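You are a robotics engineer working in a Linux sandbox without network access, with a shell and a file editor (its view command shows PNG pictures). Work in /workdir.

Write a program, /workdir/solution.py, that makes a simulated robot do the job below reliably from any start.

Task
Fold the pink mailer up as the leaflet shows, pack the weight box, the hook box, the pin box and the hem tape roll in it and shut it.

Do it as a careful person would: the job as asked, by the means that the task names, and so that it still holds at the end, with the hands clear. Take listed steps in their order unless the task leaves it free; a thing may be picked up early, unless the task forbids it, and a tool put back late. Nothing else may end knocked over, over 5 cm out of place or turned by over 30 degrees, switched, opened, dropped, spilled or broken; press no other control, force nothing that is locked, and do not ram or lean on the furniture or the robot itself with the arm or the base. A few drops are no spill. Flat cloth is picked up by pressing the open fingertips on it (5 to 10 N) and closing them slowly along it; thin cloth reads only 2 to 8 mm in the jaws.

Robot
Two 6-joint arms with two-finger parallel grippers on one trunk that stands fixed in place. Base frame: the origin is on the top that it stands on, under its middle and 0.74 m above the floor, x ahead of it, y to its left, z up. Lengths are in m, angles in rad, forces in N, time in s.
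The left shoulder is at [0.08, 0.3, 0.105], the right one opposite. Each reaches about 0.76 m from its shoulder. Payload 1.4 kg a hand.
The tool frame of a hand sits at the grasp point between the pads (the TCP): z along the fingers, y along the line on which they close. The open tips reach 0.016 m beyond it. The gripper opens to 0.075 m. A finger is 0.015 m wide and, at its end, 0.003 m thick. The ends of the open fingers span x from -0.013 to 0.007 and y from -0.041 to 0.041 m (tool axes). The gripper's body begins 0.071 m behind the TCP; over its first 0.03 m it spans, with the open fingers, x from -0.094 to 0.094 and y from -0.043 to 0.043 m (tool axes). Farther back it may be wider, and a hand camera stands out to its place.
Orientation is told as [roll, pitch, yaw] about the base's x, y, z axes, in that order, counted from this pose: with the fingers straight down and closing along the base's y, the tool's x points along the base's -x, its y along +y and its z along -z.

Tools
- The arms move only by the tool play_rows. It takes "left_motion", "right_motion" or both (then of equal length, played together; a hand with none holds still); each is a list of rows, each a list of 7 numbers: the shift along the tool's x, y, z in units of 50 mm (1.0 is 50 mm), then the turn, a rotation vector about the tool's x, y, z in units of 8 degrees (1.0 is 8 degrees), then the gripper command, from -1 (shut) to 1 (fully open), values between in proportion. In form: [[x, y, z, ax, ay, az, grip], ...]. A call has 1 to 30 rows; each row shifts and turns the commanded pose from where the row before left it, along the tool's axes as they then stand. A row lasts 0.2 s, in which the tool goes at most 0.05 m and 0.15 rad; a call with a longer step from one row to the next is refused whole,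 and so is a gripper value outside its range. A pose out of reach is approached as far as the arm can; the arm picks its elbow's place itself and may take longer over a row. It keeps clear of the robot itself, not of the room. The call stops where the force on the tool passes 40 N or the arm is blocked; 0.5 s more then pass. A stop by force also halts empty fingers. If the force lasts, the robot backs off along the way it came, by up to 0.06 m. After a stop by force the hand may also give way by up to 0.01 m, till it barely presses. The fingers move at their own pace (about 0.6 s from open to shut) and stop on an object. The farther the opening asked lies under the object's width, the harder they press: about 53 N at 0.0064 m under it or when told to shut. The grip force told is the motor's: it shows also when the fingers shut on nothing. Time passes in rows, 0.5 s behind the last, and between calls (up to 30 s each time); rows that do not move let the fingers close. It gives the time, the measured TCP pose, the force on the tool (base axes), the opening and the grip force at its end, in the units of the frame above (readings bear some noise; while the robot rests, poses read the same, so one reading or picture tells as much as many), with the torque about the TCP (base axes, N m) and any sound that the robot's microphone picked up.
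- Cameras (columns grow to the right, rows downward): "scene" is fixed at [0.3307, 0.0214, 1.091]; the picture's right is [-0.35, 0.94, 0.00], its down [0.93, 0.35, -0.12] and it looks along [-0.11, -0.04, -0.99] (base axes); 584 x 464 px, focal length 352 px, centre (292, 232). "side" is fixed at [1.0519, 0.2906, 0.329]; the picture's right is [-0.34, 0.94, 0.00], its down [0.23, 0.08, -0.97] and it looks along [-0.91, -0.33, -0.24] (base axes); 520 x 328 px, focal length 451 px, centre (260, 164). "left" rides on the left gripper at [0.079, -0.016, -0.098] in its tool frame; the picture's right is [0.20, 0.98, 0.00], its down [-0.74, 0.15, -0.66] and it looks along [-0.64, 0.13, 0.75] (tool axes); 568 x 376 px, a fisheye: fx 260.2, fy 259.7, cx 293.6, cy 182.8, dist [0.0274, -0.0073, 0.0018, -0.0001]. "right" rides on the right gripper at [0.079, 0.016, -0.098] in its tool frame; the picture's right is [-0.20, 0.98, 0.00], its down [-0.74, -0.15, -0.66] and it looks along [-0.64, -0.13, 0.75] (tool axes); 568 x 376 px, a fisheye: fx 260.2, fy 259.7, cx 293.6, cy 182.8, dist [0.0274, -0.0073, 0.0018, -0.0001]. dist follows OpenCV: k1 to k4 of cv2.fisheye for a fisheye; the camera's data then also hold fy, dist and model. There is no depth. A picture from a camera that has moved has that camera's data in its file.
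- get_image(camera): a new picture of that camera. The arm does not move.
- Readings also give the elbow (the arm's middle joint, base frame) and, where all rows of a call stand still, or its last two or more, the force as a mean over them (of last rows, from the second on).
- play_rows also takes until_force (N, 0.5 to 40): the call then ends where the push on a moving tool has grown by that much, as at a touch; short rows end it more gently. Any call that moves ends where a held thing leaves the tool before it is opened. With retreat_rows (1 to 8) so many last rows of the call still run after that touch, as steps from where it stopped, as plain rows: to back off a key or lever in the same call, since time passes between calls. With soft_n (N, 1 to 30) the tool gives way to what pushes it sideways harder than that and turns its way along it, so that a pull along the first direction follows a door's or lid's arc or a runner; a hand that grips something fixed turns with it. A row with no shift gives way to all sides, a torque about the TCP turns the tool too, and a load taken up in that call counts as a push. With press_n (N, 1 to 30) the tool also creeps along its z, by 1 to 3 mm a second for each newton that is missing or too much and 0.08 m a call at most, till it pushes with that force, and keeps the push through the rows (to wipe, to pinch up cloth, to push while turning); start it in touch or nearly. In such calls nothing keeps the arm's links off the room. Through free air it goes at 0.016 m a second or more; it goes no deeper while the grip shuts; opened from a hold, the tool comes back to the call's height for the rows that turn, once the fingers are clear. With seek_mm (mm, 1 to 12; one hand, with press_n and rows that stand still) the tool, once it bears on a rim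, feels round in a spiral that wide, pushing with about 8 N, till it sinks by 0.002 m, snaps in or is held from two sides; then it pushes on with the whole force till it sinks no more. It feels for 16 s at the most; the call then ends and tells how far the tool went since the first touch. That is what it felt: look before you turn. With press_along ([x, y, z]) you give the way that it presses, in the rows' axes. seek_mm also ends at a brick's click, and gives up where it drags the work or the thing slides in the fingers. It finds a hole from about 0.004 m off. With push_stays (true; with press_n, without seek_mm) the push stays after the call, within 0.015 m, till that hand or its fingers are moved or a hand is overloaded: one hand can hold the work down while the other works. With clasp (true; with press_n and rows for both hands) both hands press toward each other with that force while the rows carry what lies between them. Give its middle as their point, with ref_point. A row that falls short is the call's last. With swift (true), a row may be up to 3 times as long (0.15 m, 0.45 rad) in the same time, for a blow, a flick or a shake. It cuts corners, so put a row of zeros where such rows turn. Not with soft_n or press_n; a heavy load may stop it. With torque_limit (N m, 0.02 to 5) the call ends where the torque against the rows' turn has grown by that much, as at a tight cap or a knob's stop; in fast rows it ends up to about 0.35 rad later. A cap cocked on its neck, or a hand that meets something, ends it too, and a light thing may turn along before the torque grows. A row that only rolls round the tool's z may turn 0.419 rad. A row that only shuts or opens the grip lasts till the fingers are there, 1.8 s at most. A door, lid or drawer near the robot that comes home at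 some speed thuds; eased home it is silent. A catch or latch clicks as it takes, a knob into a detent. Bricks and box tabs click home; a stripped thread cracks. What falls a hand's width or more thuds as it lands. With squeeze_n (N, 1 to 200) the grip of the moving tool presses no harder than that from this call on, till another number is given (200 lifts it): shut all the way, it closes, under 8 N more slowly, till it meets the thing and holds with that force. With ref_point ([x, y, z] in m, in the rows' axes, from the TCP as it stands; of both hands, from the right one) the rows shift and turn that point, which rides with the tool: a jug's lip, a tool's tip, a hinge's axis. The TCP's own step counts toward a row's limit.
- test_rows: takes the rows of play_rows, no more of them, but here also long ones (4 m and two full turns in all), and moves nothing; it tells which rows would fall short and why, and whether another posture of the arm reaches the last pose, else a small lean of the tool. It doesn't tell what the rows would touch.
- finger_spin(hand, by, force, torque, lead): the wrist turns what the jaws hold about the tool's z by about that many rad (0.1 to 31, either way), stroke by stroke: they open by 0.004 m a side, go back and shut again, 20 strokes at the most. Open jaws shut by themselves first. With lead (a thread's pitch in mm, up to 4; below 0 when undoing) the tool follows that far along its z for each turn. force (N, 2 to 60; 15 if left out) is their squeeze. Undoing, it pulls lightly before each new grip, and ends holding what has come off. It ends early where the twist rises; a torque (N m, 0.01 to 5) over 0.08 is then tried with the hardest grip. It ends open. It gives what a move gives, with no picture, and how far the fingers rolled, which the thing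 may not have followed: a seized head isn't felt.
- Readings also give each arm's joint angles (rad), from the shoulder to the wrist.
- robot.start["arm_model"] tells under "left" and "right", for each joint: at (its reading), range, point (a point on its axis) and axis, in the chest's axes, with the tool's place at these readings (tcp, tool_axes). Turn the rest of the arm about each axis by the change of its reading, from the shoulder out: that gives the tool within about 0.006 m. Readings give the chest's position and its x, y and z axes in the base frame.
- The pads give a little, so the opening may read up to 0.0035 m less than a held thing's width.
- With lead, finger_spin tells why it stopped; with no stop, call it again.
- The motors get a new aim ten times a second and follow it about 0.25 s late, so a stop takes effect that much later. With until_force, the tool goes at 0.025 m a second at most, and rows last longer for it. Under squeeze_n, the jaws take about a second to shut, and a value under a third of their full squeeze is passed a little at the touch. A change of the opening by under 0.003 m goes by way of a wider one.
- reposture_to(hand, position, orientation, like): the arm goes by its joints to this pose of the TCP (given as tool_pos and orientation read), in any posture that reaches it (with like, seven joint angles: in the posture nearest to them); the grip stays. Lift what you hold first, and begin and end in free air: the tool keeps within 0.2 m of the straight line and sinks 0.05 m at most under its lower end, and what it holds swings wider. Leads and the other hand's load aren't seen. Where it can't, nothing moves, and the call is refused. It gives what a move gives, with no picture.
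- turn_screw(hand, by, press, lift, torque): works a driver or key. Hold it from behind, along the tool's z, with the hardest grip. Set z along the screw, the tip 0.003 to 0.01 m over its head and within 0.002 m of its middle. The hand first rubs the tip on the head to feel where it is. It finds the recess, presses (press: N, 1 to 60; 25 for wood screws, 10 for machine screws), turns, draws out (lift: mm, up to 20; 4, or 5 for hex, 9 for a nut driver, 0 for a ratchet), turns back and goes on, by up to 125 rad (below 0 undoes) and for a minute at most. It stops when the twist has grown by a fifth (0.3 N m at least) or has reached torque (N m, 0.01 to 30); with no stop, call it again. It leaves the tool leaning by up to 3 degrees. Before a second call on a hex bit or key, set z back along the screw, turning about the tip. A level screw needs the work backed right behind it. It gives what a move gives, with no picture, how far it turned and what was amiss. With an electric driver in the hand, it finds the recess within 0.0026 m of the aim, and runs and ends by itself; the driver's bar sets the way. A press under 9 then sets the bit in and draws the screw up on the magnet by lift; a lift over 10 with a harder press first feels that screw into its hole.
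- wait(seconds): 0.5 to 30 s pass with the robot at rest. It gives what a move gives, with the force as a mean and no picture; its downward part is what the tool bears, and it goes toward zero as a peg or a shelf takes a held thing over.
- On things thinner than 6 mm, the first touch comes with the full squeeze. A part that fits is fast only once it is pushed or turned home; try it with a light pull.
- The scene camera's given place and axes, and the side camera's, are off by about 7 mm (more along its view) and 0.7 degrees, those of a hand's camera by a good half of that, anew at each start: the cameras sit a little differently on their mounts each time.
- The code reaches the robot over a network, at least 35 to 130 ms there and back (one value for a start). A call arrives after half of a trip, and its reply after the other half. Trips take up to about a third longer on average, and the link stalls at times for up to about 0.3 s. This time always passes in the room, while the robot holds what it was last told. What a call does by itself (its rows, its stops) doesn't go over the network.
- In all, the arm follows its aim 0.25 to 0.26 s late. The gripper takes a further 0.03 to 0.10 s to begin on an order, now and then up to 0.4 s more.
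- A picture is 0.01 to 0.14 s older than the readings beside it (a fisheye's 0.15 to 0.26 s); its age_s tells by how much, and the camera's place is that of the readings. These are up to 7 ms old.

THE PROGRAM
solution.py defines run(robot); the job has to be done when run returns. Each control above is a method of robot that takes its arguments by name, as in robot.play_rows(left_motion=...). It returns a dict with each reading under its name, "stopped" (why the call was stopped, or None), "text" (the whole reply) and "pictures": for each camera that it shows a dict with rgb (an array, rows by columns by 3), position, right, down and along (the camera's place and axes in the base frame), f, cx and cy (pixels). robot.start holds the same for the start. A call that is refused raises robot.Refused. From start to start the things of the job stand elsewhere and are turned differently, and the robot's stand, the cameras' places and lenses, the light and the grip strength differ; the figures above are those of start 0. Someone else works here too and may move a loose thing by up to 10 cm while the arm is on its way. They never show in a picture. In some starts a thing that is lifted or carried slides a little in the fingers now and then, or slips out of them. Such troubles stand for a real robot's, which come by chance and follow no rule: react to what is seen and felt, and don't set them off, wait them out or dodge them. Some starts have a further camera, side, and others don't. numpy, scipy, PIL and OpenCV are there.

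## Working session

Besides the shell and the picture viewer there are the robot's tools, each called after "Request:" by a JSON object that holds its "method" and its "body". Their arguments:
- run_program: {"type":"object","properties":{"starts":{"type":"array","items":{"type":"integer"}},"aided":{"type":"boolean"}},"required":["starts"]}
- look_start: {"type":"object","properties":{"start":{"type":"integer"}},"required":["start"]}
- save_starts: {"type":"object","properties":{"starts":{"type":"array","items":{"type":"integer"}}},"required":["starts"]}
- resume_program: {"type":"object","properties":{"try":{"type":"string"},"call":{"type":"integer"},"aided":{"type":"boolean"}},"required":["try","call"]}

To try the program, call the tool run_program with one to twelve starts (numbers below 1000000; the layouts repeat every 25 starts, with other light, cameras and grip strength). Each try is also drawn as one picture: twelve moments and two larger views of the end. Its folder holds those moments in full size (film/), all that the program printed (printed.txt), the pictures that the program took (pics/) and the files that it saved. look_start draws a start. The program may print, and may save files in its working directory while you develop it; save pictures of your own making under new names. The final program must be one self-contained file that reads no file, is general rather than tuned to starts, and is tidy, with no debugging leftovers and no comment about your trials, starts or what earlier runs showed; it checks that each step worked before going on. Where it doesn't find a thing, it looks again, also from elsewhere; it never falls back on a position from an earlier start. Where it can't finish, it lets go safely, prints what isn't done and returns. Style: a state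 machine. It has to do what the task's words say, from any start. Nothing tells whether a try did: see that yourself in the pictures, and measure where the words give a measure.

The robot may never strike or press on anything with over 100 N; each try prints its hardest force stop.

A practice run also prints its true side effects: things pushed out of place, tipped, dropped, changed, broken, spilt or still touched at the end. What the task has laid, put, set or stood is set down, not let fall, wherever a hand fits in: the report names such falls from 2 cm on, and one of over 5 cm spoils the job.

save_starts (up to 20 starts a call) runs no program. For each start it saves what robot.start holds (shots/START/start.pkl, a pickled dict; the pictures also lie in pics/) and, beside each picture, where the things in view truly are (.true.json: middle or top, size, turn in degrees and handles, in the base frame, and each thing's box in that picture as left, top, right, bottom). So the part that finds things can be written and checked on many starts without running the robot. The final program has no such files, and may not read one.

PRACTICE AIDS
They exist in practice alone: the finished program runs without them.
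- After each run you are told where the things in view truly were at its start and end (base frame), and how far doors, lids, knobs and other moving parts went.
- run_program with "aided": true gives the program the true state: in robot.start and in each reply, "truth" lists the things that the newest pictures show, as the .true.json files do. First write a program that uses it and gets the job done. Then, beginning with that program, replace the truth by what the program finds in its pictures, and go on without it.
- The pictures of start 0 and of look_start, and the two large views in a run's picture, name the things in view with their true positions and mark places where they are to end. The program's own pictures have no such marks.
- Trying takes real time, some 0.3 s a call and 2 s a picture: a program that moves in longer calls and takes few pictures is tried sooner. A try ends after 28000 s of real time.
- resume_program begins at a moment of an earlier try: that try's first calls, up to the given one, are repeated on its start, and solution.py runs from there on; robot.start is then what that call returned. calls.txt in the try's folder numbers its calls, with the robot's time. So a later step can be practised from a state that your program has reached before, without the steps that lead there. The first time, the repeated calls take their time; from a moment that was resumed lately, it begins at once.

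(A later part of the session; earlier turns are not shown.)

```bash
cd /workdir/src; sed -n 330,620p g_job.py
```

```text
        self.rig.rest(2)
        self.run(side, aims[-2:])
        self.mailer = self.mailer.folded({ear: 80})
        self.look(ear, PANELS[ear].parent)

    def fold_flap(self, side, usual):
        holder = OTHER[side]
        first = holder not in self.locked
        grips = EAR_GRIPS[holder] if first else END_GRIPS[holder]
        shape = self.shape.folded(grips[0].angles)
        straight = self.shape.folded({'back wall': 91})
        holds = [finding(holder, grips, state, -EZ * PIN) for state in (straight, straight.moved(rolled(side, 10)))]
        goal, work, hold = self.station(usual, [(flap_stages(shape, side, first), False, holds)])
        if first and goal is not self.mailer.frame:
            self.bring(FRONT_GRIPS, goal)
            goal = self.mailer.frame
        self.bring([grips[hold.chain[0]]] if first else grips, goal, holder, work.balls())
        mailer, panel = self.mailer, self.hold[1].panel
        aims = self.stroke(flap_stages(self.shape, side, first)).aims
        held = mailer.panel_frames()[panel].inverse() @ self.rig.told[holder].pose

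        def holding(roll, back):
            """The holder rolls the box, leans the back wall to lift its ear over the flap, and stands it straight."""
            pose = mailer.folded({'back wall': back}).moved(mailer.frame @ rolled(side, roll)).panel_frames()[panel] @ held
            return Aim(pose, 0, STEADY, -EZ * (PIN if back > 90 else 4 if back < 80 else back - 87))

        clicks = self.rig.clicks
        self.rig.move(holder, [holding(0, 91)])
        self.rig.move(holder, [holding(*FLAP_STAGES[0][:2])])
        self.go(side, aims[0].pose)
        for (roll, back, *_), aim in zip(FLAP_STAGES[1:], aims[1:]):
            hold = holding(roll, back)
            self.together({side: aim, holder: hold})
        for gap in (28, 18, 10, 6):
            self.together({side: Aim(aims[-1].pose, gap, SLOW, -EZ * 1), holder: hold})
        astride = self.rig.pose(side)
        for gap in (9, 12, 24):
            self.together({side: Aim(astride, gap, SLOW), holder: hold})
        top = Frame(p=EZ * (WALL_HEIGHT + 2 - astride(TIP)[2]) - END[side] * 2 * mailer.frame.R[:, 0]) @ astride
        self.together({side: Aim(Frame(p=EZ * 16) @ top, 24), holder: hold})
        self.together({side: Aim(Frame(p=EZ * 16) @ top, 5), holder: hold})
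        self.together({side: Aim(top, 5, SLOW), holder: hold})
        for force in (6, 12):
            self.together({side: Aim(Frame(p=-EZ * 5) @ top, 5, SLOW, -EZ * force), holder: hold})
        self.withdraw(side, 40)
        if self.rig.clicks > clicks:
            self.locked.append(side)
        self.mailer = self.mailer.folded({**dict.fromkeys(end_parts(side), 90), 'front wall': 89, 'back wall': 89})
        self.look(*flap_parts(side) * (side not in self.locked), shift=12)

    def together(self, aims):
        self.rig.play(self.rig.paired_rows(aims), True)

    def run(self, side, aims):
        self.rig.move(side, aims)

    # ---- packing

    def choose_grip(self, name, side):
        """A hand pose in the thing's own frame that suits both picking it up and setting it into the box."""
        notion, others = NOTIONS[name], self.rig.balls(OTHER[side])
        grips = notion.grips()
        loose = [NOTIONS[other].block(place) for other, place in self.notions.items() if other != name]
        bare = [block for block in self.room if block is not self.tray]
        placing = sum(stage.rate(self.mailer.frame, self.room, others)[1] for stage in placing_stages(side, notion, self.shape))
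        turns = [Frame.flat(0, 0, yaw) for yaw in range(0, 360, 20 if notion.round else 180)]
        picking = [hand_stage(side, [self.notions[name] @ turned @ grip for grip in grips], loose + self.mailer.blocks(), notion.wide)
                   .rate(Frame(), bare, others)[1] for turned in turns]
        costs = np.array(picking) + placing + [(grip.R[2, 0] * 4) ** 2 for grip in grips]
        if costs.min() > 400:
            raise Trouble(f'the {name} is out of reach')
        turned, grip = np.unravel_index(costs.argmin(), costs.shape)
        print('   grip', name, costs.min().round(), describe(self.notions[name].R @ turns[turned].R @ grips[grip].R))
        return turns[turned], grips[grip]

    def approach(self, name, side):
        """Bring the open hand over a thing, going after it if it has moved; returns the grip and the pose for it."""
        for _ in range(4):
            if name not in self.notions:
                self.hunt(name, side)
            if self.inside(self.notions[name].p):
                return None, None
            turned, grip = self.choose_grip(name, side)
            expected = self.notions.pop(name) @ turned
            self.go(side, backed(side, expected @ grip, 60), NOTIONS[name].wide)
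            if self.spot(name, [self.eyes.take(side)], expected.p, 120):
                off = expected.inverse() @ self.notions[name]
                swing = 0 if NOTIONS[name].round else wrap(2 * off.yaw) / 2
                print('   seen', off.p, round(swing), round(NOTIONS[name].score, 2))
                if np.linalg.norm(off.p) < 15 and abs(swing) < 15:
                    return grip, expected @ Frame(about(EZ, swing), off.p) @ grip
        raise Trouble(f'the hand does not get over the {name}')

    def pack(self, name, side='left'):
        notion = NOTIONS[name]
        self.let_go()
        self.park(OTHER[side])
        grip, pose = self.approach(name, side)
        if grip is not None:
            shut = notion.width - 10
            self.rig.move(side, [Aim(backed(side, pose, 30), notion.wide), Aim(pose, notion.wide, 8)] + [Aim(pose, shut)] * 4)
            del self.notions[name]
            if abs(self.rig.gap(side) - notion.width) > 5:
                raise Trouble(f'the fingers missed the {name}')
            above, down = [self.mailer.frame @ place @ grip for place in notion.way_in()]
            self.rig.move(side, [Aim(backed(side, pose, 70), shut, 15)])
            self.rig.travel(side, above, shut, self.room + self.mailer.blocks(), 40)
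            self.eyes.take(side)
            self.run(side, [Aim(Frame(p=EZ * 10) @ down, shut, 12), Aim(down, shut, SLOW)])
            self.rig.move(side, [Aim(down, notion.width + 6)] * 3 + [Aim(above, notion.width + 6, 14)])
            self.spot(name, [self.eyes.take(side)], self.mailer.frame(notion.place), 40)
            print('   placed', round(notion.score, 2))
        self.packed.append(name)
        self.look()

    def make_room(self, side='left'):
        first, *rest = self.stroke(sweep_stages(side, self.shape), True).aims
        self.go(side, first.pose, first.gap)
        self.run(side, rest)
        self.swept = True
        self.look()

    # ---- shutting

    def move_box(self, usual, tasks, headroom=False):
        """Slide the folded box to where the tasks can be done, unless they can where it stands."""
        goal, *_ = self.station(usual, tasks, headroom)
        if goal is not self.mailer.frame:
            side = self.hold[0] if self.hold else 'left'
            self.bring(END_GRIPS[side], goal)
        self.let_go()

    def move_to_pack(self):
        tasks = [(placing_stages('left', notion, self.shape), True, None) for notion in NOTIONS.values()]
        self.move_box(vec(265, -20, 280), tasks + [(sweep_stages('left', self.shape), True, None)], True)
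        self.placed_for = 'packing'

    def move_to_finish(self):
        winged = self.shape.folded(dict.fromkeys(WINGS, 88))
        tasks = [(tuck_stages(winged, 'right'), True, None), (shut_stages(winged.folded(CREASED), 'right'), True, None)]
        tasks += [(self.tuck_holding(side), True, None) for side in SIDES]
        self.move_box(vec(285, 0, 275), tasks)
        self.placed_for = 'shutting'

    def tuck_holding(self, side):
        return [finding(side, TUCK_GRIPS[side], self.shape), gripping(side, TUCK_GRIPS[side], self.shape)]

    def fold_wing(self, side):
        holder = OTHER[side]
        self.let_go()
        self.park(side)
        shape = self.shape.folded(TUCK_GRIPS[holder][0].angles)
        work = Stroke(wing_stages(shape, side), self.mailer.frame, self.room)
        hold = Stroke(self.tuck_holding(holder), self.mailer.frame, self.room, work.balls(), True)
        print('   hold', round(hold.cost), hold.note)
        self.take_hold(holder, TUCK_GRIPS[holder][hold.chain[0]])
        held = self.rig.told[holder].pose
        self.rig.move(holder, [Aim(held, 0, push=-EZ * 7)])
        self.look()
        aims = self.stroke(wing_stages(self.shape, side)).aims
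        self.go(side, aims[0].pose)
        stages = [{side: aim, holder: Aim(held, 0, push=-aim.push / 2 - EZ * 7)} for aim in aims]
        self.rig.follow(stages[1:-3], holder, 4)
        self.rig.rest(4)
        for stage in stages[-3:]:
            self.together(stage)
        self.mailer = self.mailer.folded({f'{side} lid wing': 88})
        self.look(f'{side} lid wing')

    def crease_tuck(self, side):
        self.let_go()
        self.park(OTHER[side])
        aims = self.stroke(tuck_stages(self.shape, side), True).aims
        first = self.shape.folded(dict(zip(('lid', 'tuck flap'), TUCK_STOPS[0]))).moved(self.mailer.frame)
        shift = (self.mailer.panel_frames()['tuck flap'] @ first.panel_frames()['tuck flap'].inverse())(aims[0].pose(TIP))
        pose = at_tip(aims[0].pose.R, shift)
        self.go(side, backed(side, pose, 48), 40)
        self.rig.move(side, [Aim(pose, 40, 12)] + [Aim(pose, gap) for gap in (20, 10, 0, 0)])
        if self.rig.gap(side) < 1:
            raise Trouble('the fingers missed the tuck flap')
        self.run(side, [Aim(aim.pose, 0, 8, aim.push) for aim in aims[:-2]])
        last = aims[-3].pose
        self.rig.move(side, [Aim(last, 0)] + [Aim(last, 26)] * 3 + aims[-2:])
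        self.mailer = self.mailer.folded(CREASED)
        self.look('lid', 'tuck flap', shift=12)

    def shut(self, side):
        """One hand leads the tuck flap in and presses the lid home; the other keeps the box from sliding away."""
        holder, count = OTHER[side], len(TUCKING) + len(HOMING)
        work = self.stroke(shut_stages(self.shape, side), True)
        first, *aims = work.aims
        self.go(side, first.pose, first.gap)
        self.run(side, aims[:-count])
        self.mailer = self.mailer.folded(dict(zip(('lid', 'tuck flap'), LOWERING[-1])))
        self.look('lid', 'tuck flap')
        hold = Stroke(backstop_stages(self.shape, holder), self.mailer.frame, self.room, work.balls(slice(-count - 1, None)))
        print('   backstop', round(hold.cost), hold.note)
        near, behind = hold.aims
        self.go(holder, near.pose)
        self.run(holder, [Aim(behind.pose, 0, 6)])
        stages = [{side: Aim(aim.pose, aim.gap, 5, aim.push), holder: Aim(behind.pose, 0, 5, -aim.push * [0.7, 0.7, 0])}
                  for aim in aims[-count:]]
        self.rig.follow(stages[:-2])
        for stage in stages[-2:]:
            self.together(stage)
        self.rig.rest(DWELL)
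        self.together({side: Aim(Frame(p=EZ * 30) @ aims[-1].pose, aims[-1].gap), holder: near})
        self.mailer = self.mailer.folded({'lid': 90, 'tuck flap': 90})
        self.look('lid', 'tuck flap')

    def clear_hands(self):
        """Let go of whatever is held, draw both hands back and bring them to where they watch."""
        self.hold = None
        for side in SIDES:
            told = self.rig.told[side]
            if np.linalg.norm(told.pose.p - WATCH_POSE[side].p) > 40:
                self.rig.move(side, [Aim(told.pose, told.gap)] + [Aim(told.pose, min(FULL_GAP, self.rig.gap(side) + 24))] * 3, loose=True)
                self.withdraw(side, 50)
        for side in SIDES:
            self.park(side)


# ---------------------------------------------------------------- the state machine

class State:
    """A step of the job: how to do it, how to tell that it is done, and the earlier steps that must still hold."""

    def __init__(self, name, act, done, needs=()):
        self.name, self.act, self.done, self.needs = name, act, done, needs
        self.tries = 0


def states_of(job):
    def folded(crease, least):
        return lambda: job.angle(crease) >= least

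    def ear(side, wall, usual):
        name = f'{side} {wall} ear'
        return State(f'fold in the {name}', lambda: job.fold_ear(name, usual), lambda: side in job.locked or job.angle(name) >= 62)

    def flap(side, usual):
        return State(f'roll in the {side} wall', lambda: job.fold_flap(side, usual), lambda: side in job.locked,
                     [f'fold in the {end} {wall} ear' for end in SIDES for wall in ('front', 'back')])

    def packing(name):
        return State(f'pack the {name}', lambda: job.pack(name), lambda: name in job.packed)

    def wing(side):
        return State(f'fold the {side} lid wing', lambda: job.fold_wing(side), folded(f'{side} lid wing', 70))

    return [
        State('survey the table', job.survey, lambda: bool(job.notions)),
        State('fold up the front wall', job.raise_front_wall, folded('front wall', 72)),
        State('fold up the back wall', job.raise_back_wall, folded('back wall', 52)),
        ear('right', 'front', vec(240, -55, 275)), ear('right', 'back', vec(230, -55, 270)),
        ear('left', 'front', vec(250, -75, 270)), ear('left', 'back', vec(250, -75, 270)),
        flap('left', vec(250, -85, 270)), flap('right', vec(230, 10, 285)),
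        State('set the box near the tray', job.move_to_pack, lambda: job.placed_for is not None),
        packing('weight box'), packing('hook box'),
        State('push the first two boxes back', job.make_room, lambda: job.swept),
        packing('pin box'), packing('hem tape roll'),
        State('set the box between the arms', job.move_to_finish, lambda: job.placed_for == 'shutting'),
        wing('right'), wing('left'),
        State('fold the tuck flap', lambda: job.crease_tuck('right'), folded('tuck flap', 35)),
        State('shut the lid', lambda: job.shut('right'), lambda: job.angle('lid') >= 84 and job.angle('tuck flap') >= 78),
    ]


def work_through(job, states, most_tries=3):
    """Go from state to state; returns those that are not done."""
    numbers, number = {state.name: number for number, state in enumerate(states)}, 0
    while number < len(states):
        state = states[number]
        lapsed = [numbers[name] for name in state.needs if not states[numbers[name]].done()]
        if state.done():
            number += 1
        elif lapsed:
            number = min(lapsed)
        elif state.tries == most_tries:
            break
        else:
            state.tries += 1
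            print(state.name)
            try:
                state.act()
            except Trouble as trouble:
                print(f'  {trouble}')
                job.clear_hands()
                job.look(shift=25)
    return states[number:]
```

```bash
cd /workdir/src; cat d_sight.py d_things.py
```

```text
# ---------------------------------------------------------------- seeing the mailer

FIELD = np.radians(60)
POST = np.array([(0, 0, 12, 47), (0, 0, 45, 36)] + [(0, 0, z, 25) for z in range(70, 700, 22)], float)
FOOT_BALLS = np.array([(base[0] + x, base[1] + y, 0, 24) for base in BASE.values()
                       for x in (-20, 20) for y in range(-80, 81, 20)], float)
FINGER_ENDS = np.array([(4.5, -39.8, 15), (4.5, 39.8, 15)])
# A hand camera's offsets: the shift and turn of its mount, the joints' bias and the shift of the arm's foot.
CALIBRATION_DOUBT = {'scene': np.r_[5, 5, 9, np.radians([0.42] * 3)],
                     **dict.fromkeys(SIDES, np.r_[[3.0] * 3, np.radians([0.3] * 3 + [2.0] * 6), [2.5] * 3])}


class Picture:
    """A picture, its lens and the camera's place."""

    def __init__(self, camera, data):
        self.camera, self.rgb = camera, np.asarray(data['rgb'], np.float32)
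        axes = Rotation.from_matrix(np.column_stack([data['right'], data['down'], data['along']])).as_matrix()
        self.place = self.reported = Frame(axes, 1000 * np.array(data['position']))
        self.focal, self.centre = vec(data['f'], data.get('fy', data['f'])), vec(data['cx'], data['cy'])
        self.fisheye = np.r_[data['dist'][::-1], 1] if data.get('model') == 'fisheye' else None
        self.shape = self.rgb.shape[:2]
        red, green, blue = cv2.split(cv2.GaussianBlur(self.rgb, (0, 0), 0.6))
        clipped = (red > 248) & (green < 222) & (blue > 0.86 * green)
        self.glaring = camera != 'scene'
        self.tint = (np.where(clipped, np.maximum(red, 1.4 * green), red) + blue - 2 * green) / (0.25 * green + 25)
        self.tint += np.clip((blue - 0.9 * green) / 10, 0, 1) * np.clip((green - 205) / 20, 0, 1) * (red > 246) * self.glaring
        self.pink = np.clip((self.tint - 0.15) / 0.45, 0, 1) * (red < 3.2 * green + 25)
        self.hidden = (red < 60) & (np.abs(self.tint) < 0.3)
        self.wobble = np.r_[[0.4] * 3, np.radians([0.03] * 3)] if camera == 'scene' else np.r_[[1.0] * 3, np.radians([0.25] * 3)]

    def project(self, points, place=None):
        local = (place or self.place).local(points)
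        if self.fisheye is None:
            return local[..., :2] / local[..., 2:] * self.focal + self.centre
        off = np.hypot(local[..., 0], local[..., 1]) + 1e-9
        angle = np.minimum(np.arctan2(off, local[..., 2]), 2.2)
        return local[..., :2] * (angle * np.polyval(self.fisheye, angle ** 2) / off)[..., None] * self.focal + self.centre

    def hide(self, balls):
        """Mark where balls (centre and radius) of the robot may hide something, and what lies outside the lens's field."""
        mask = np.zeros(self.shape, np.uint8)
        if self.fisheye is not None:
            cv2.circle(mask, tuple(int(v) for v in self.centre), int(FIELD * self.focal[0]) + 100, 1, 200)
        local = self.place.local(balls[:, :3])
        away = np.linalg.norm(local, axis=1)
        seen = (away > balls[:, 3] + 25) & (local[:, 2] > 0.1 * away)
        spread = np.tan(np.arcsin(balls[seen, 3] / away[seen])) * (1 if self.fisheye is not None else (away / local[:, 2])[seen])
        for (u, v), radius in zip(self.project(balls[seen, :3]), spread * self.focal[0]):
            cv2.circle(mask, (round(u), round(v)), round(radius) + 2, 1, -1)
        self.covered = mask > 0
        self.hidden = (cv2.dilate(self.hidden.astype(np.uint8), np.ones((3, 3))) | mask) > 0
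        self.evidence = np.where(self.hidden & (self.pink < 0.8), 0, 2 * self.pink - 1).astype(np.float32)

    def sample(self, image, pixels, outside=0):
        pixels = np.float32(pixels).reshape(len(pixels), -1, 2)
        return cv2.remap(image, pixels, None, cv2.INTER_LINEAR, borderMode=cv2.BORDER_CONSTANT, borderValue=outside)

    def from_above(self, frame, half_size, step):
        """Pixels of a grid on a level plane, x along the columns and y along the rows."""
        x, y = np.meshgrid(*(np.arange(-half, half + step / 2, step) for half in half_size))
        return np.float32(self.project(frame(np.dstack([x, y, 0 * x]))))

    def grain(self, point):
        """The size (mm) of a pixel at a point."""
        return np.linalg.norm(point - self.place.p) / self.focal[0]


def edge_marks(spacing):
    """Points along the panels' edges on the flat blank, the edges' directions there, and the panels' numbers."""
    marks = [(a + (b - a) * share, unit(b - a), number) for number, panel in enumerate(PANELS.values())
             for a, b in zip(panel.outline, np.roll(panel.outline, -1, 0))
             for count in [int(np.linalg.norm(b - a) / spacing) + 1] for share in (np.arange(count) + 0.5) / count]
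    return [np.array(column) for column in zip(*marks)]


def carried_by(crease, name):
    return name is not None and (name == crease or carried_by(crease, PANELS[name].parent))


MARKS, MARK_WAYS, MARK_PANELS = edge_marks(7)
CARRIED = np.array([[carried_by(crease, name) for crease in CREASES] for name in PANELS])
RIMS = np.vstack([panel.rim for panel in PANELS.values()])
RIM_PANELS = np.concatenate([[number] * len(panel.rim) for number, panel in enumerate(PANELS.values())])
RIM_ENDS = np.flatnonzero(np.diff(RIM_PANELS)) + 1


def stacked_frames(mailer):
    frames = mailer.panel_frames().values()
    return np.array([frame.R for frame in frames]), np.array([frame.p for frame in frames])


def card_rims(mailer, depth=0.0):
    R, p = stacked_frames(mailer)
    return np.einsum('nij,nj->ni', R[RIM_PANELS], RIMS + EZ * depth) + p[RIM_PANELS]


def silhouette(picture, rims, place=None):
    mask = np.zeros(picture.shape, np.uint8)
    for points in rims:
        for outline in np.split(np.int32(np.round(picture.project(points, place) * 16)), RIM_ENDS):
            cv2.fillPoly(mask, [outline], 1, cv2.LINE_4, 4)
    return mask


def overlap(picture, rims, place=None):
    """How much more pink than other things (square mm) there is where the mailer would be."""
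    mask = silhouette(picture, [rims], place)
    return cv2.mean(picture.evidence, mask)[0] * cv2.countNonZero(mask) * picture.grain(rims[0]) ** 2


def climb(score, start, doubt, rounds=(1, 0.7, 0.35)):
    """Values near the start for which the score is high, found one at a time."""
    def gain(values):
        return score(values) - 60 * (((values - start) / np.maximum(doubt, 1e-9)) ** 2).sum()

    best, most = start, gain(start)
    for scale in rounds:
        for k in np.flatnonzero(doubt):
            trials = [best + np.eye(len(best))[k] * doubt[k] * scale * share for share in (-2, -1.2, -0.5, 0.5, 1.2, 2)]
            most, best = max([(most, best)] + [(gain(trial), trial) for trial in trials], key=lambda pair: pair[0])
    return best


def outline_errors(picture, mailer, reach):
    """How far (pixels) the pink region's edge lies from the mailer's outline, with the weight of each finding,
    and how the outline moves with the mailer's values and with the camera's place."""
    R, p = stacked_frames(mailer)
    points = np.einsum('nij,nj->ni', R[MARK_PANELS], MARKS) + p[MARK_PANELS]
    pixels = picture.project(points)
    slopes = np.stack([picture.project(points + axis * 0.1) - pixels for axis in np.eye(3)], 2) * 10
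    along = np.einsum('nij,njk,nk->ni', slopes, R[MARK_PANELS], MARK_WAYS)
    length = np.linalg.norm(along, axis=1) + 1e-9
    across = along[:, ::-1] * [1, -1] / length[:, None]
    mark, across = np.tile(np.arange(len(MARKS)), 2), np.vstack([across, -across])
    slope = np.einsum('ni,nij->nj', across, slopes[mark])
    pixels = pixels[mark] + across * np.abs((slope * R[MARK_PANELS[mark], :, 2]).sum(1, keepdims=True)) * CARD / 2
    mask = np.float32(silhouette(picture, [card_rims(mailer, depth) for depth in (-CARD / 2, CARD / 2)]))
    free = picture.sample(mask, pixels[:, None] + across[:, None] * vec(2.2, 4.5)[:, None], 1).max(1) < 0.3
    mark, across, slope, pixels = mark[free], across[free], slope[free], pixels[free]
    if not len(mark):
        return np.zeros(0), np.zeros(0), np.zeros((0, 3 + len(CREASES))), np.zeros((0, 6))

    steps = np.arange(-reach - 3, reach + 3.1, 0.5)
    line = pixels[:, None] + across[:, None] * steps[:, None]
    pink, hidden = picture.sample(picture.pink, line), picture.sample(np.float32(picture.hidden), line, 1)
    drop = (pink[:, 3:-9] - pink[:, 9:-3]) * (np.maximum(hidden[:, 9:-3], hidden[:, 12:]) < 0.3)
    best = (drop * np.exp(-(steps[6:-6] / reach) ** 2 / 2)).argmax(1)
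    rows = np.arange(len(best))[:, None]
    tint = picture.sample(picture.tint, line)[rows, best[:, None] + np.arange(13)]
    fall = np.maximum(tint[:, :-2] - tint[:, 2:], 0) ** 2 + 1e-9
    errors = steps[best + 6] + fall @ np.arange(-2.5, 2.6, 0.5) / fall.sum(1)
    weights = (drop[rows[:, 0], best] > 0.5) * np.minimum(1, length[mark] * 7 / 8)

    points = points[mark]
    axes = np.einsum('nij,nj->ni', R[1:], [PANELS[name].axis for name in CREASES])
    hinges = np.einsum('nij,nj->ni', R[1:], [PANELS[name].hinge for name in CREASES]) + p[1:]
    folding = (np.cross(points[:, None] - hinges, slope[:, None]) * axes).sum(2) * CARRIED[MARK_PANELS[mark]]
    turning = np.cross(points - mailer.frame.p, slope)[:, 2:]
    return (errors, weights, np.hstack([slope[:, :2], np.radians(np.hstack([turning, folding]))]),
            -np.hstack([slope, np.cross(points - picture.place.p, slope)]))


def nudged(place, nudge):
    """A place shifted, and turned about itself, in the base's axes."""
    return Frame(turn(nudge[3:]) @ place.R, place.p + nudge[:3])


class Eyes:
    """The cameras, with what is known of the errors in their mounts and in the arms' joints."""

    def __init__(self, rig):
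        self.rig = rig
        self.offsets = {camera: np.zeros(len(doubt)) for camera, doubt in CALIBRATION_DOUBT.items()}
        self.fingers = {}
        self.lenses = {side: Picture(side, rig.robot.start['pictures'][side]) for side in SIDES}
        self.mounts = {side: rig.read(side).inverse() @ self.lenses[side].reported for side in SIDES}

    def place(self, picture, offsets):
        if picture.camera == 'scene':
            return nudged(picture.reported, offsets)
        mount = self.mounts[picture.camera]
        joints = joints_of(picture.camera, picture.reported @ mount.inverse())
        return Frame(p=offsets[12:]) @ tool_frame(picture.camera, joints + offsets[6:12]) @ nudged(mount, offsets[:6])

    def find_fingers(self, pictures):
        """Where the open fingers' ends are in a hand's pictures: what stays dark in all of them."""
        side, found = pictures[0].camera, []
        bright = np.max([picture.rgb.sum(2) for picture in pictures], 0)
        for end in pictures[0].project(FINGER_ENDS, self.mounts[side]):
            grid = np.mgrid[-30:30:0.5, -30:30:0.5].transpose(1, 2, 0) + end
            values = pictures[0].sample(bright, grid)
            dark = grid[values < np.percentile(values, (3, 40)).mean()]
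            found.append(dark[dark[:, 1] < dark[:, 1].min() + 1.6].mean(0))
        self.fingers[side] = np.array(found)

    def finger_errors(self, side):
        """How far (pixels) the fingers' ends are from where they should show, and how they move with the offsets."""
        offsets = self.offsets[side]
        here, *there = (self.lenses[side].project(FINGER_ENDS, nudged(self.mounts[side], (offsets + step)[:6])).ravel()
                        for step in np.eye(len(offsets) + 1, len(offsets), -1) * 1e-4)
        return self.fingers[side].ravel() - here, (np.array(there) - here).T * 1e4

    def take(self, camera, data=None):
        picture = Picture(camera, data or self.rig.call('get_image', camera=camera)['pictures'][camera])
        picture.place = self.place(picture, self.offsets[camera])
        arms = [np.c_[arm_balls(side, self.rig.joints(side), self.rig.gap(side))[0], RADII + (1 if side == camera else 6)]
                for side in SIDES]
        if camera != 'scene':
            own = SIDES.index(camera)
            tool = picture.place @ nudged(self.mounts[camera], self.offsets[camera][:6]).inverse()
            arms[own] = np.c_[tool(hand_balls(camera, self.rig.gap(camera))[0]),
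                              RADII[:HAND_COUNT] + 1][:-len(CAMERA)]
        picture.hide(np.vstack(arms + [POST, FOOT_BALLS]))
        return picture

    def calibration_slopes(self, picture):
        """How the camera's place changes with each of its offsets."""
        offsets = self.offsets[picture.camera]
        here = self.place(picture, offsets)
        there = [self.place(picture, offsets + step) for step in np.eye(len(offsets)) * 1e-4]
        return np.array([np.r_[place.p - here.p, turn_vector(place.R @ here.R.T)] for place in there]).T * 1e4

    def settle(self, pictures, mailer, expected, doubt, calibrating=False, reaches=(9, 7, 5, 4, 3, 3, 3)):
        """Fit the mailer's outline to the pictures' edges, and with `calibrating` the cameras' and joints' offsets too.

        Each picture's place may wobble a little. Returns the mailer and how uncertain each of its values remains.
        """
        cameras = list(self.offsets) if calibrating else []
        doubts = [doubt] + [CALIBRATION_DOUBT[camera] for camera in cameras] + [picture.wobble for picture in pictures]
        spans = np.split(np.arange(sum(map(len, doubts))), np.cumsum([len(part) for part in doubts])[:-1])
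        prior = np.diag(1 / np.maximum(np.concatenate(doubts), 1e-4) ** 2)
        for reach in reaches:
            centres = [self.place(picture, self.offsets[picture.camera]) for picture in pictures]
            wobbles = [np.r_[picture.place.p - centre.p, turn_vector(picture.place.R @ centre.R.T)]
                       for picture, centre in zip(pictures, centres)]
            now = np.concatenate([mailer.values - expected.values] + [self.offsets[camera] for camera in cameras] + wobbles)
            now[2] = wrap(now[2])
            findings = []
            for picture, span in zip(pictures, spans[1 + len(cameras):]):
                errors, weights, by_mailer, by_camera = outline_errors(picture, mailer, reach)
                slopes = np.zeros((len(errors), len(now)))
                slopes[:, spans[0]], slopes[:, span] = by_mailer, by_camera
                if calibrating:
                    slopes[:, spans[1 + cameras.index(picture.camera)]] = by_camera @ self.calibration_slopes(picture)
                findings.append((errors, weights, slopes))
            for side in self.fingers if calibrating else ():
                errors, slopes = self.finger_errors(side)
                findings.append((errors / 5, np.full(4, 100.0), slopes / 5 @ np.eye(len(now))[spans[1 + cameras.index(side)]]))
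            errors, weights, slopes = (np.concatenate(column) for column in zip(*findings))
            step = np.zeros(len(now))
            for _ in range(4):
                trusted = slopes.T * weights / (1 + ((errors - slopes @ step) / (reach / 3)) ** 2) / 1.5 ** 2
                information = trusted @ slopes + prior
                step = np.linalg.solve(information, trusted @ errors - prior @ now)
            mailer = Mailer.of(mailer.values + step[spans[0]])
            for camera, span in zip(cameras, spans[1:]):
                self.offsets[camera] = self.offsets[camera] + step[span]
            for picture, wobble, span in zip(pictures, wobbles, spans[1 + len(cameras):]):
                picture.place = nudged(self.place(picture, self.offsets[picture.camera]), wobble + step[span])
        self.note = [(round(float(w.sum())), round(float(np.median(np.abs(e[w > 0]))), 2) if w.any() else None) for e, w, _ in findings]
        return mailer, np.sqrt(np.diag(np.linalg.inv(information)))[spans[0]]

    def search(self, picture, mailer, yaws):
        """The place anywhere in the scene picture at which the mailer, folded as it is, fits best."""
        small, best = cv2.resize(picture.evidence, None, fx=0.5, fy=0.5, interpolation=cv2.INTER_AREA), (-np.inf,)
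        padded = cv2.copyMakeBorder(small, *[60] * 4, cv2.BORDER_CONSTANT)
        middle = picture.place.p - picture.place.R[:, 2] * picture.place.p[2] / picture.place.R[2, 2]
        for yaw in yaws:
            mask = silhouette(picture, [card_rims(mailer.moved(Frame.flat(*middle[:2], yaw)))])
            left, top, width, height = cv2.boundingRect(mask)
            stamp = cv2.resize(np.float32(mask[top:top + height, left:left + width]), None, fx=0.5, fy=0.5, interpolation=cv2.INTER_AREA)
            _, score, _, corner = cv2.minMaxLoc(cv2.matchTemplate(padded, stamp, cv2.TM_CCORR))
            best = max(best, (score, yaw, *(picture.project(middle) + 2 * (vec(*corner) - 60) - (left, top))))
        ray = picture.place.R @ np.r_[(best[2:] - picture.centre) / picture.focal, 1]
        return mailer.moved(Frame.flat(*(picture.place.p - ray * picture.place.p[2] / ray[2])[:2], best[1]))

    def fit(self, pictures, start, doubt):
        """The mailer as the pictures show it, near where it is thought to be; and how uncertain its values remain."""
        def score(values):
            rims = card_rims(Mailer.of(values))
            return sum(overlap(picture, rims) for picture in pictures)

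        coarse = np.where(doubt > np.r_[3, 3, 1.5, [5] * len(CREASES)], doubt, 0)
        return self.settle(pictures, Mailer.of(climb(score, start.values, coarse)), start, doubt)

    def calibrate(self, pictures, blank):
        """Find the errors of cameras and joints from pictures of the flat blank."""
        rims = card_rims(blank)
        for side in SIDES:
            self.find_fingers([picture for picture in pictures if picture.camera == side])
        for picture in pictures:
            if picture.camera != 'scene':
                def turned(degrees):
                    return picture.place @ Frame(turn(np.radians(degrees)))
                picture.place = turned(climb(lambda degrees: overlap(picture, rims, turned(degrees)), np.zeros(3), np.full(3, 4.0),
                                             (1, 0.6, 0.4, 0.2)))
        doubt, wobbles = np.r_[20, 20, 2, [0] * len(CREASES)], [picture.wobble for picture in pictures]
        for picture in pictures:
            picture.wobble = np.r_[[15.0] * 3, np.radians([5.0] * 3)]
            self.settle([picture], blank, blank, 0 * doubt, reaches=(14, 10, 7, 5, 4))
        for picture, wobble in zip(pictures, wobbles):
            picture.wobble = wobble
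        blank, _ = self.settle(pictures, blank, blank, doubt, True, (6, 6, 5, 4, 3, 3))
        for side in SIDES:
            self.rig.correct(side, self.offsets[side][6:12], self.offsets[side][12:])
        return blank

    def showing(self, side, pose, points):
        """The share of some points that a hand's camera would have in clear view from a pose."""
        lens = self.lenses[side]
        u, v = (lens.project(points, pose @ self.mounts[side]) - lens.centre).T
        return np.mean((v > 15 - lens.centre[1]) & (v < 15 + 0.5 * np.abs(u)) & (np.hypot(u, v) < 0.95 * FIELD * lens.focal[0]))


# ---------------------------------------------------------------- seeing the table and the things on it

TRAY_SIZE, TRAY_FLOOR, TRAY_RIM = (205, 160), 5.0, 9.0
MAT_MARGIN = 13.0


def ramp(values, low, high):
    return np.clip((values - low) / (high - low), 0, 1)


def colour_share(picture, colour):
    """How much each pixel looks like a colour, from 0 to 1."""
    bright = picture.rgb.max(2) + 8
    red, green, blue = cv2.split(picture.rgb / bright[..., None])
    tests = {'green': lambda: ramp(green - np.maximum(red, blue), 0, 0.08),
             'wood': lambda: ramp(green - blue, 0.08, 0.16) * ramp(red - green, 0.04, 0.12),
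             'blue': lambda: ramp(blue - np.maximum(red, 0.8 * green), 0.08, 0.22),
             'yellow': lambda: ramp(green - blue, 0.3, 0.45) * ramp(red - green, -0.1, -0.03),
             'red': lambda: ramp(red - green, 0.33, 0.48) * ramp(green - blue, 0.25, 0.15),
             'white': lambda: ramp(blue, 0.57, 0.69) * ramp(np.minimum(red, green), 0.76, 0.82) * ramp(bright, 80, 130)}
    return np.float32(tests[colour]())


def plan_view(pictures, colours, frame, half_size, step):
    """The colours on a level plane, as the pictures show it between them."""
    total, count = 0, 1e-6
    for picture in pictures:
        pixels = picture.from_above(frame, half_size, step)
        seen = picture.sample(np.float32(~picture.covered), pixels)[..., None]
        total = total + seen * np.dstack([picture.sample(colour_share(picture, colour), pixels) for colour in colours])
        count = count + seen
    return np.float32(total / count)


def locate(pictures, colours, pattern, centre, reach, rounded=False):
    """How well a pattern fits at best within reach of a point, and its placement there.

    The pattern gives, for points (x, y), a list of regions with the weight of each colour in them.
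    """
    half = max(pattern.size) * 0.6 + 22
    frame, yaws = Frame(p=centre), np.arange(0, 360, 10)
    for step in (max(pattern.size) / 36, max(pattern.size) / 100):
        count = int(half / step)
        plan = plan_view(pictures, colours, frame, [(count + int(reach / step)) * step] * 2, step)
        y, x = np.mgrid[-count:count + 1, -count:count + 1] * step
        best = (-np.inf,)
        for yaw in yaws[:1] if rounded else yaws:
            regions = pattern(x * cosd(yaw) + y * sind(yaw), y * cosd(yaw) - x * sind(yaw))
            stamp = sum(region[..., None] / region.sum() * vec(*weights) for region, weights in regions)
            _, score, _, corner = cv2.minMaxLoc(cv2.matchTemplate(plan, np.float32(stamp), cv2.TM_CCORR))
            best = max(best, (score, yaw, *corner))
        frame = Frame(p=frame(np.r_[(vec(*best[2:]) - int(reach / step)) * step, 0]))
        reach, yaws = 3 * step, best[1] + np.arange(-8, 8.1, 1)
    return best[0], Frame(about(EZ, best[1]), frame.p)


class Pattern:
    """What a thing of a size looks like from above."""

    def __init__(self, kind, size):
        self.kind, self.size = kind, size[:2]

    def __call__(self, x, y):
        length, width = self.size
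        beyond = np.maximum(np.abs(x) - length / 2, np.abs(y) - width / 2)
        inside, around = beyond < 0, (beyond > 1) & (beyond < 9)
        if self.kind == 'tray':
            return [(inside & (beyond > -12), (0.3, -0.3)), (inside, (0.2, -0.5)), (around, (-0.3, 0.5))]
        if self.kind == 'ring':
            radius = np.hypot(x, y) / length
            return [((radius > 0.27) & (radius < 0.49), (1,)), (radius < 0.22, (-0.6,)), ((radius > 0.52) & (radius < 0.68), (-0.6,))]
        if self.kind == 'underside':
            return [(inside, (0.8, -0.5)), (around, (-0.8, 0))]
        label = (np.abs(x) < 0.43 * length) & (y > -0.41 * width) & (y < 0.19 * width)
        return [(label, (-0.4, 0.6)), (inside & ~label, (0.7, -0.3)), (around, (-0.2, -0.1))]


def find_tray(pictures):
    score, frame = locate(pictures, ('wood', 'green'), Pattern('tray', TRAY_SIZE), vec(250, 0, TRAY_RIM), 650)
    if score < 0.45:
        raise Trouble('the tray is not to be seen')
    return Frame.flat(*frame.p[:2], frame.yaw)


def find_edge(pictures, blank):
    """The table's edge in front of the blank, as a frame whose y axis points onto the table."""
    frame, step = blank @ Frame(p=(0, -260, 0)), 2.0
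    green = plan_view(pictures, ['green'], frame, (260, 120), step)[::-1, :, 0]
    rows = np.cumsum(green - 0.5, 0).argmax(0)
    points = np.column_stack([np.arange(len(rows)) * step - 260, 120 - (rows + 0.5) * step])[rows > 0]
    offsets = points[:, 1] - np.arange(-0.2, 0.2, 0.01)[:, None] * points[:, 0]
    lines = (np.abs(offsets[:, ::8, None] - offsets[:, None]) < 3).reshape(-1, len(points))
    if len(points) < 80 or lines.sum(1).max() < 80:
        raise Trouble('the table\'s edge is not to be seen')
    slope, offset = np.polyfit(*points[lines[lines.sum(1).argmax()]].T, 1)
    return frame @ Frame.flat(0, offset - MAT_MARGIN, np.degrees(np.arctan(slope)))


class Notion:
    """A thing to pack: its size and colour, its place in the box and whether the fingers close along its length."""

    def __init__(self, size, colour, place, lengthwise):
        self.size, self.colour, self.place, self.lengthwise = vec(*size), colour, vec(*place, CARD), lengthwise
        self.width = size[0] if lengthwise else size[1]
        self.wide = min(FULL_GAP, self.width + 24)
        self.round = size[0] == size[1]

    def find(self, pictures, near, reach):
        """Its placement, with the origin under its middle, if it shows within reach of a point on what it stands on."""
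        top = near + EZ * self.size[2]
        colours = ['white'] if self.round else [self.colour, 'white']
        for kind in ['ring'] if self.round else ['label', 'underside']:
            score, frame = locate(pictures, colours, Pattern(kind, self.size), top, reach, self.round)
            self.score = score
            if score > 0.5:
                return Frame(p=-EZ * self.size[2]) @ frame
        return None

    def block(self, frame):
        return frame, self.size * [-0.5, -0.5, 0], self.size * [0.5, 0.5, 1]

    def grips(self):
        """Hand poses in the thing's own frame."""
        cameras = (90, -90) if self.lengthwise else (0, 180)
        return [at_tip(lean(camera, tilt, camera), vec(0, 0, self.size[2] - 11))
                for camera in cameras for tilt in (-36, -24, -12, 0, 12)]

    def way_in(self):
        """The thing's placements above the box and on its floor."""
        return [Frame(p=self.place + EZ * height) for height in (78, 0)]


NOTIONS = {
    'weight box': Notion((72, 46, 18), 'blue', (-41, 2), False),
    'hook box': Notion((68, 46, 20), 'yellow', (41, 2), False),
    'pin box': Notion((60, 40, 18), 'red', (-32, -27), True),
    'hem tape roll': Notion((48, 48, 20), 'white', (36, -26), True),
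}
```

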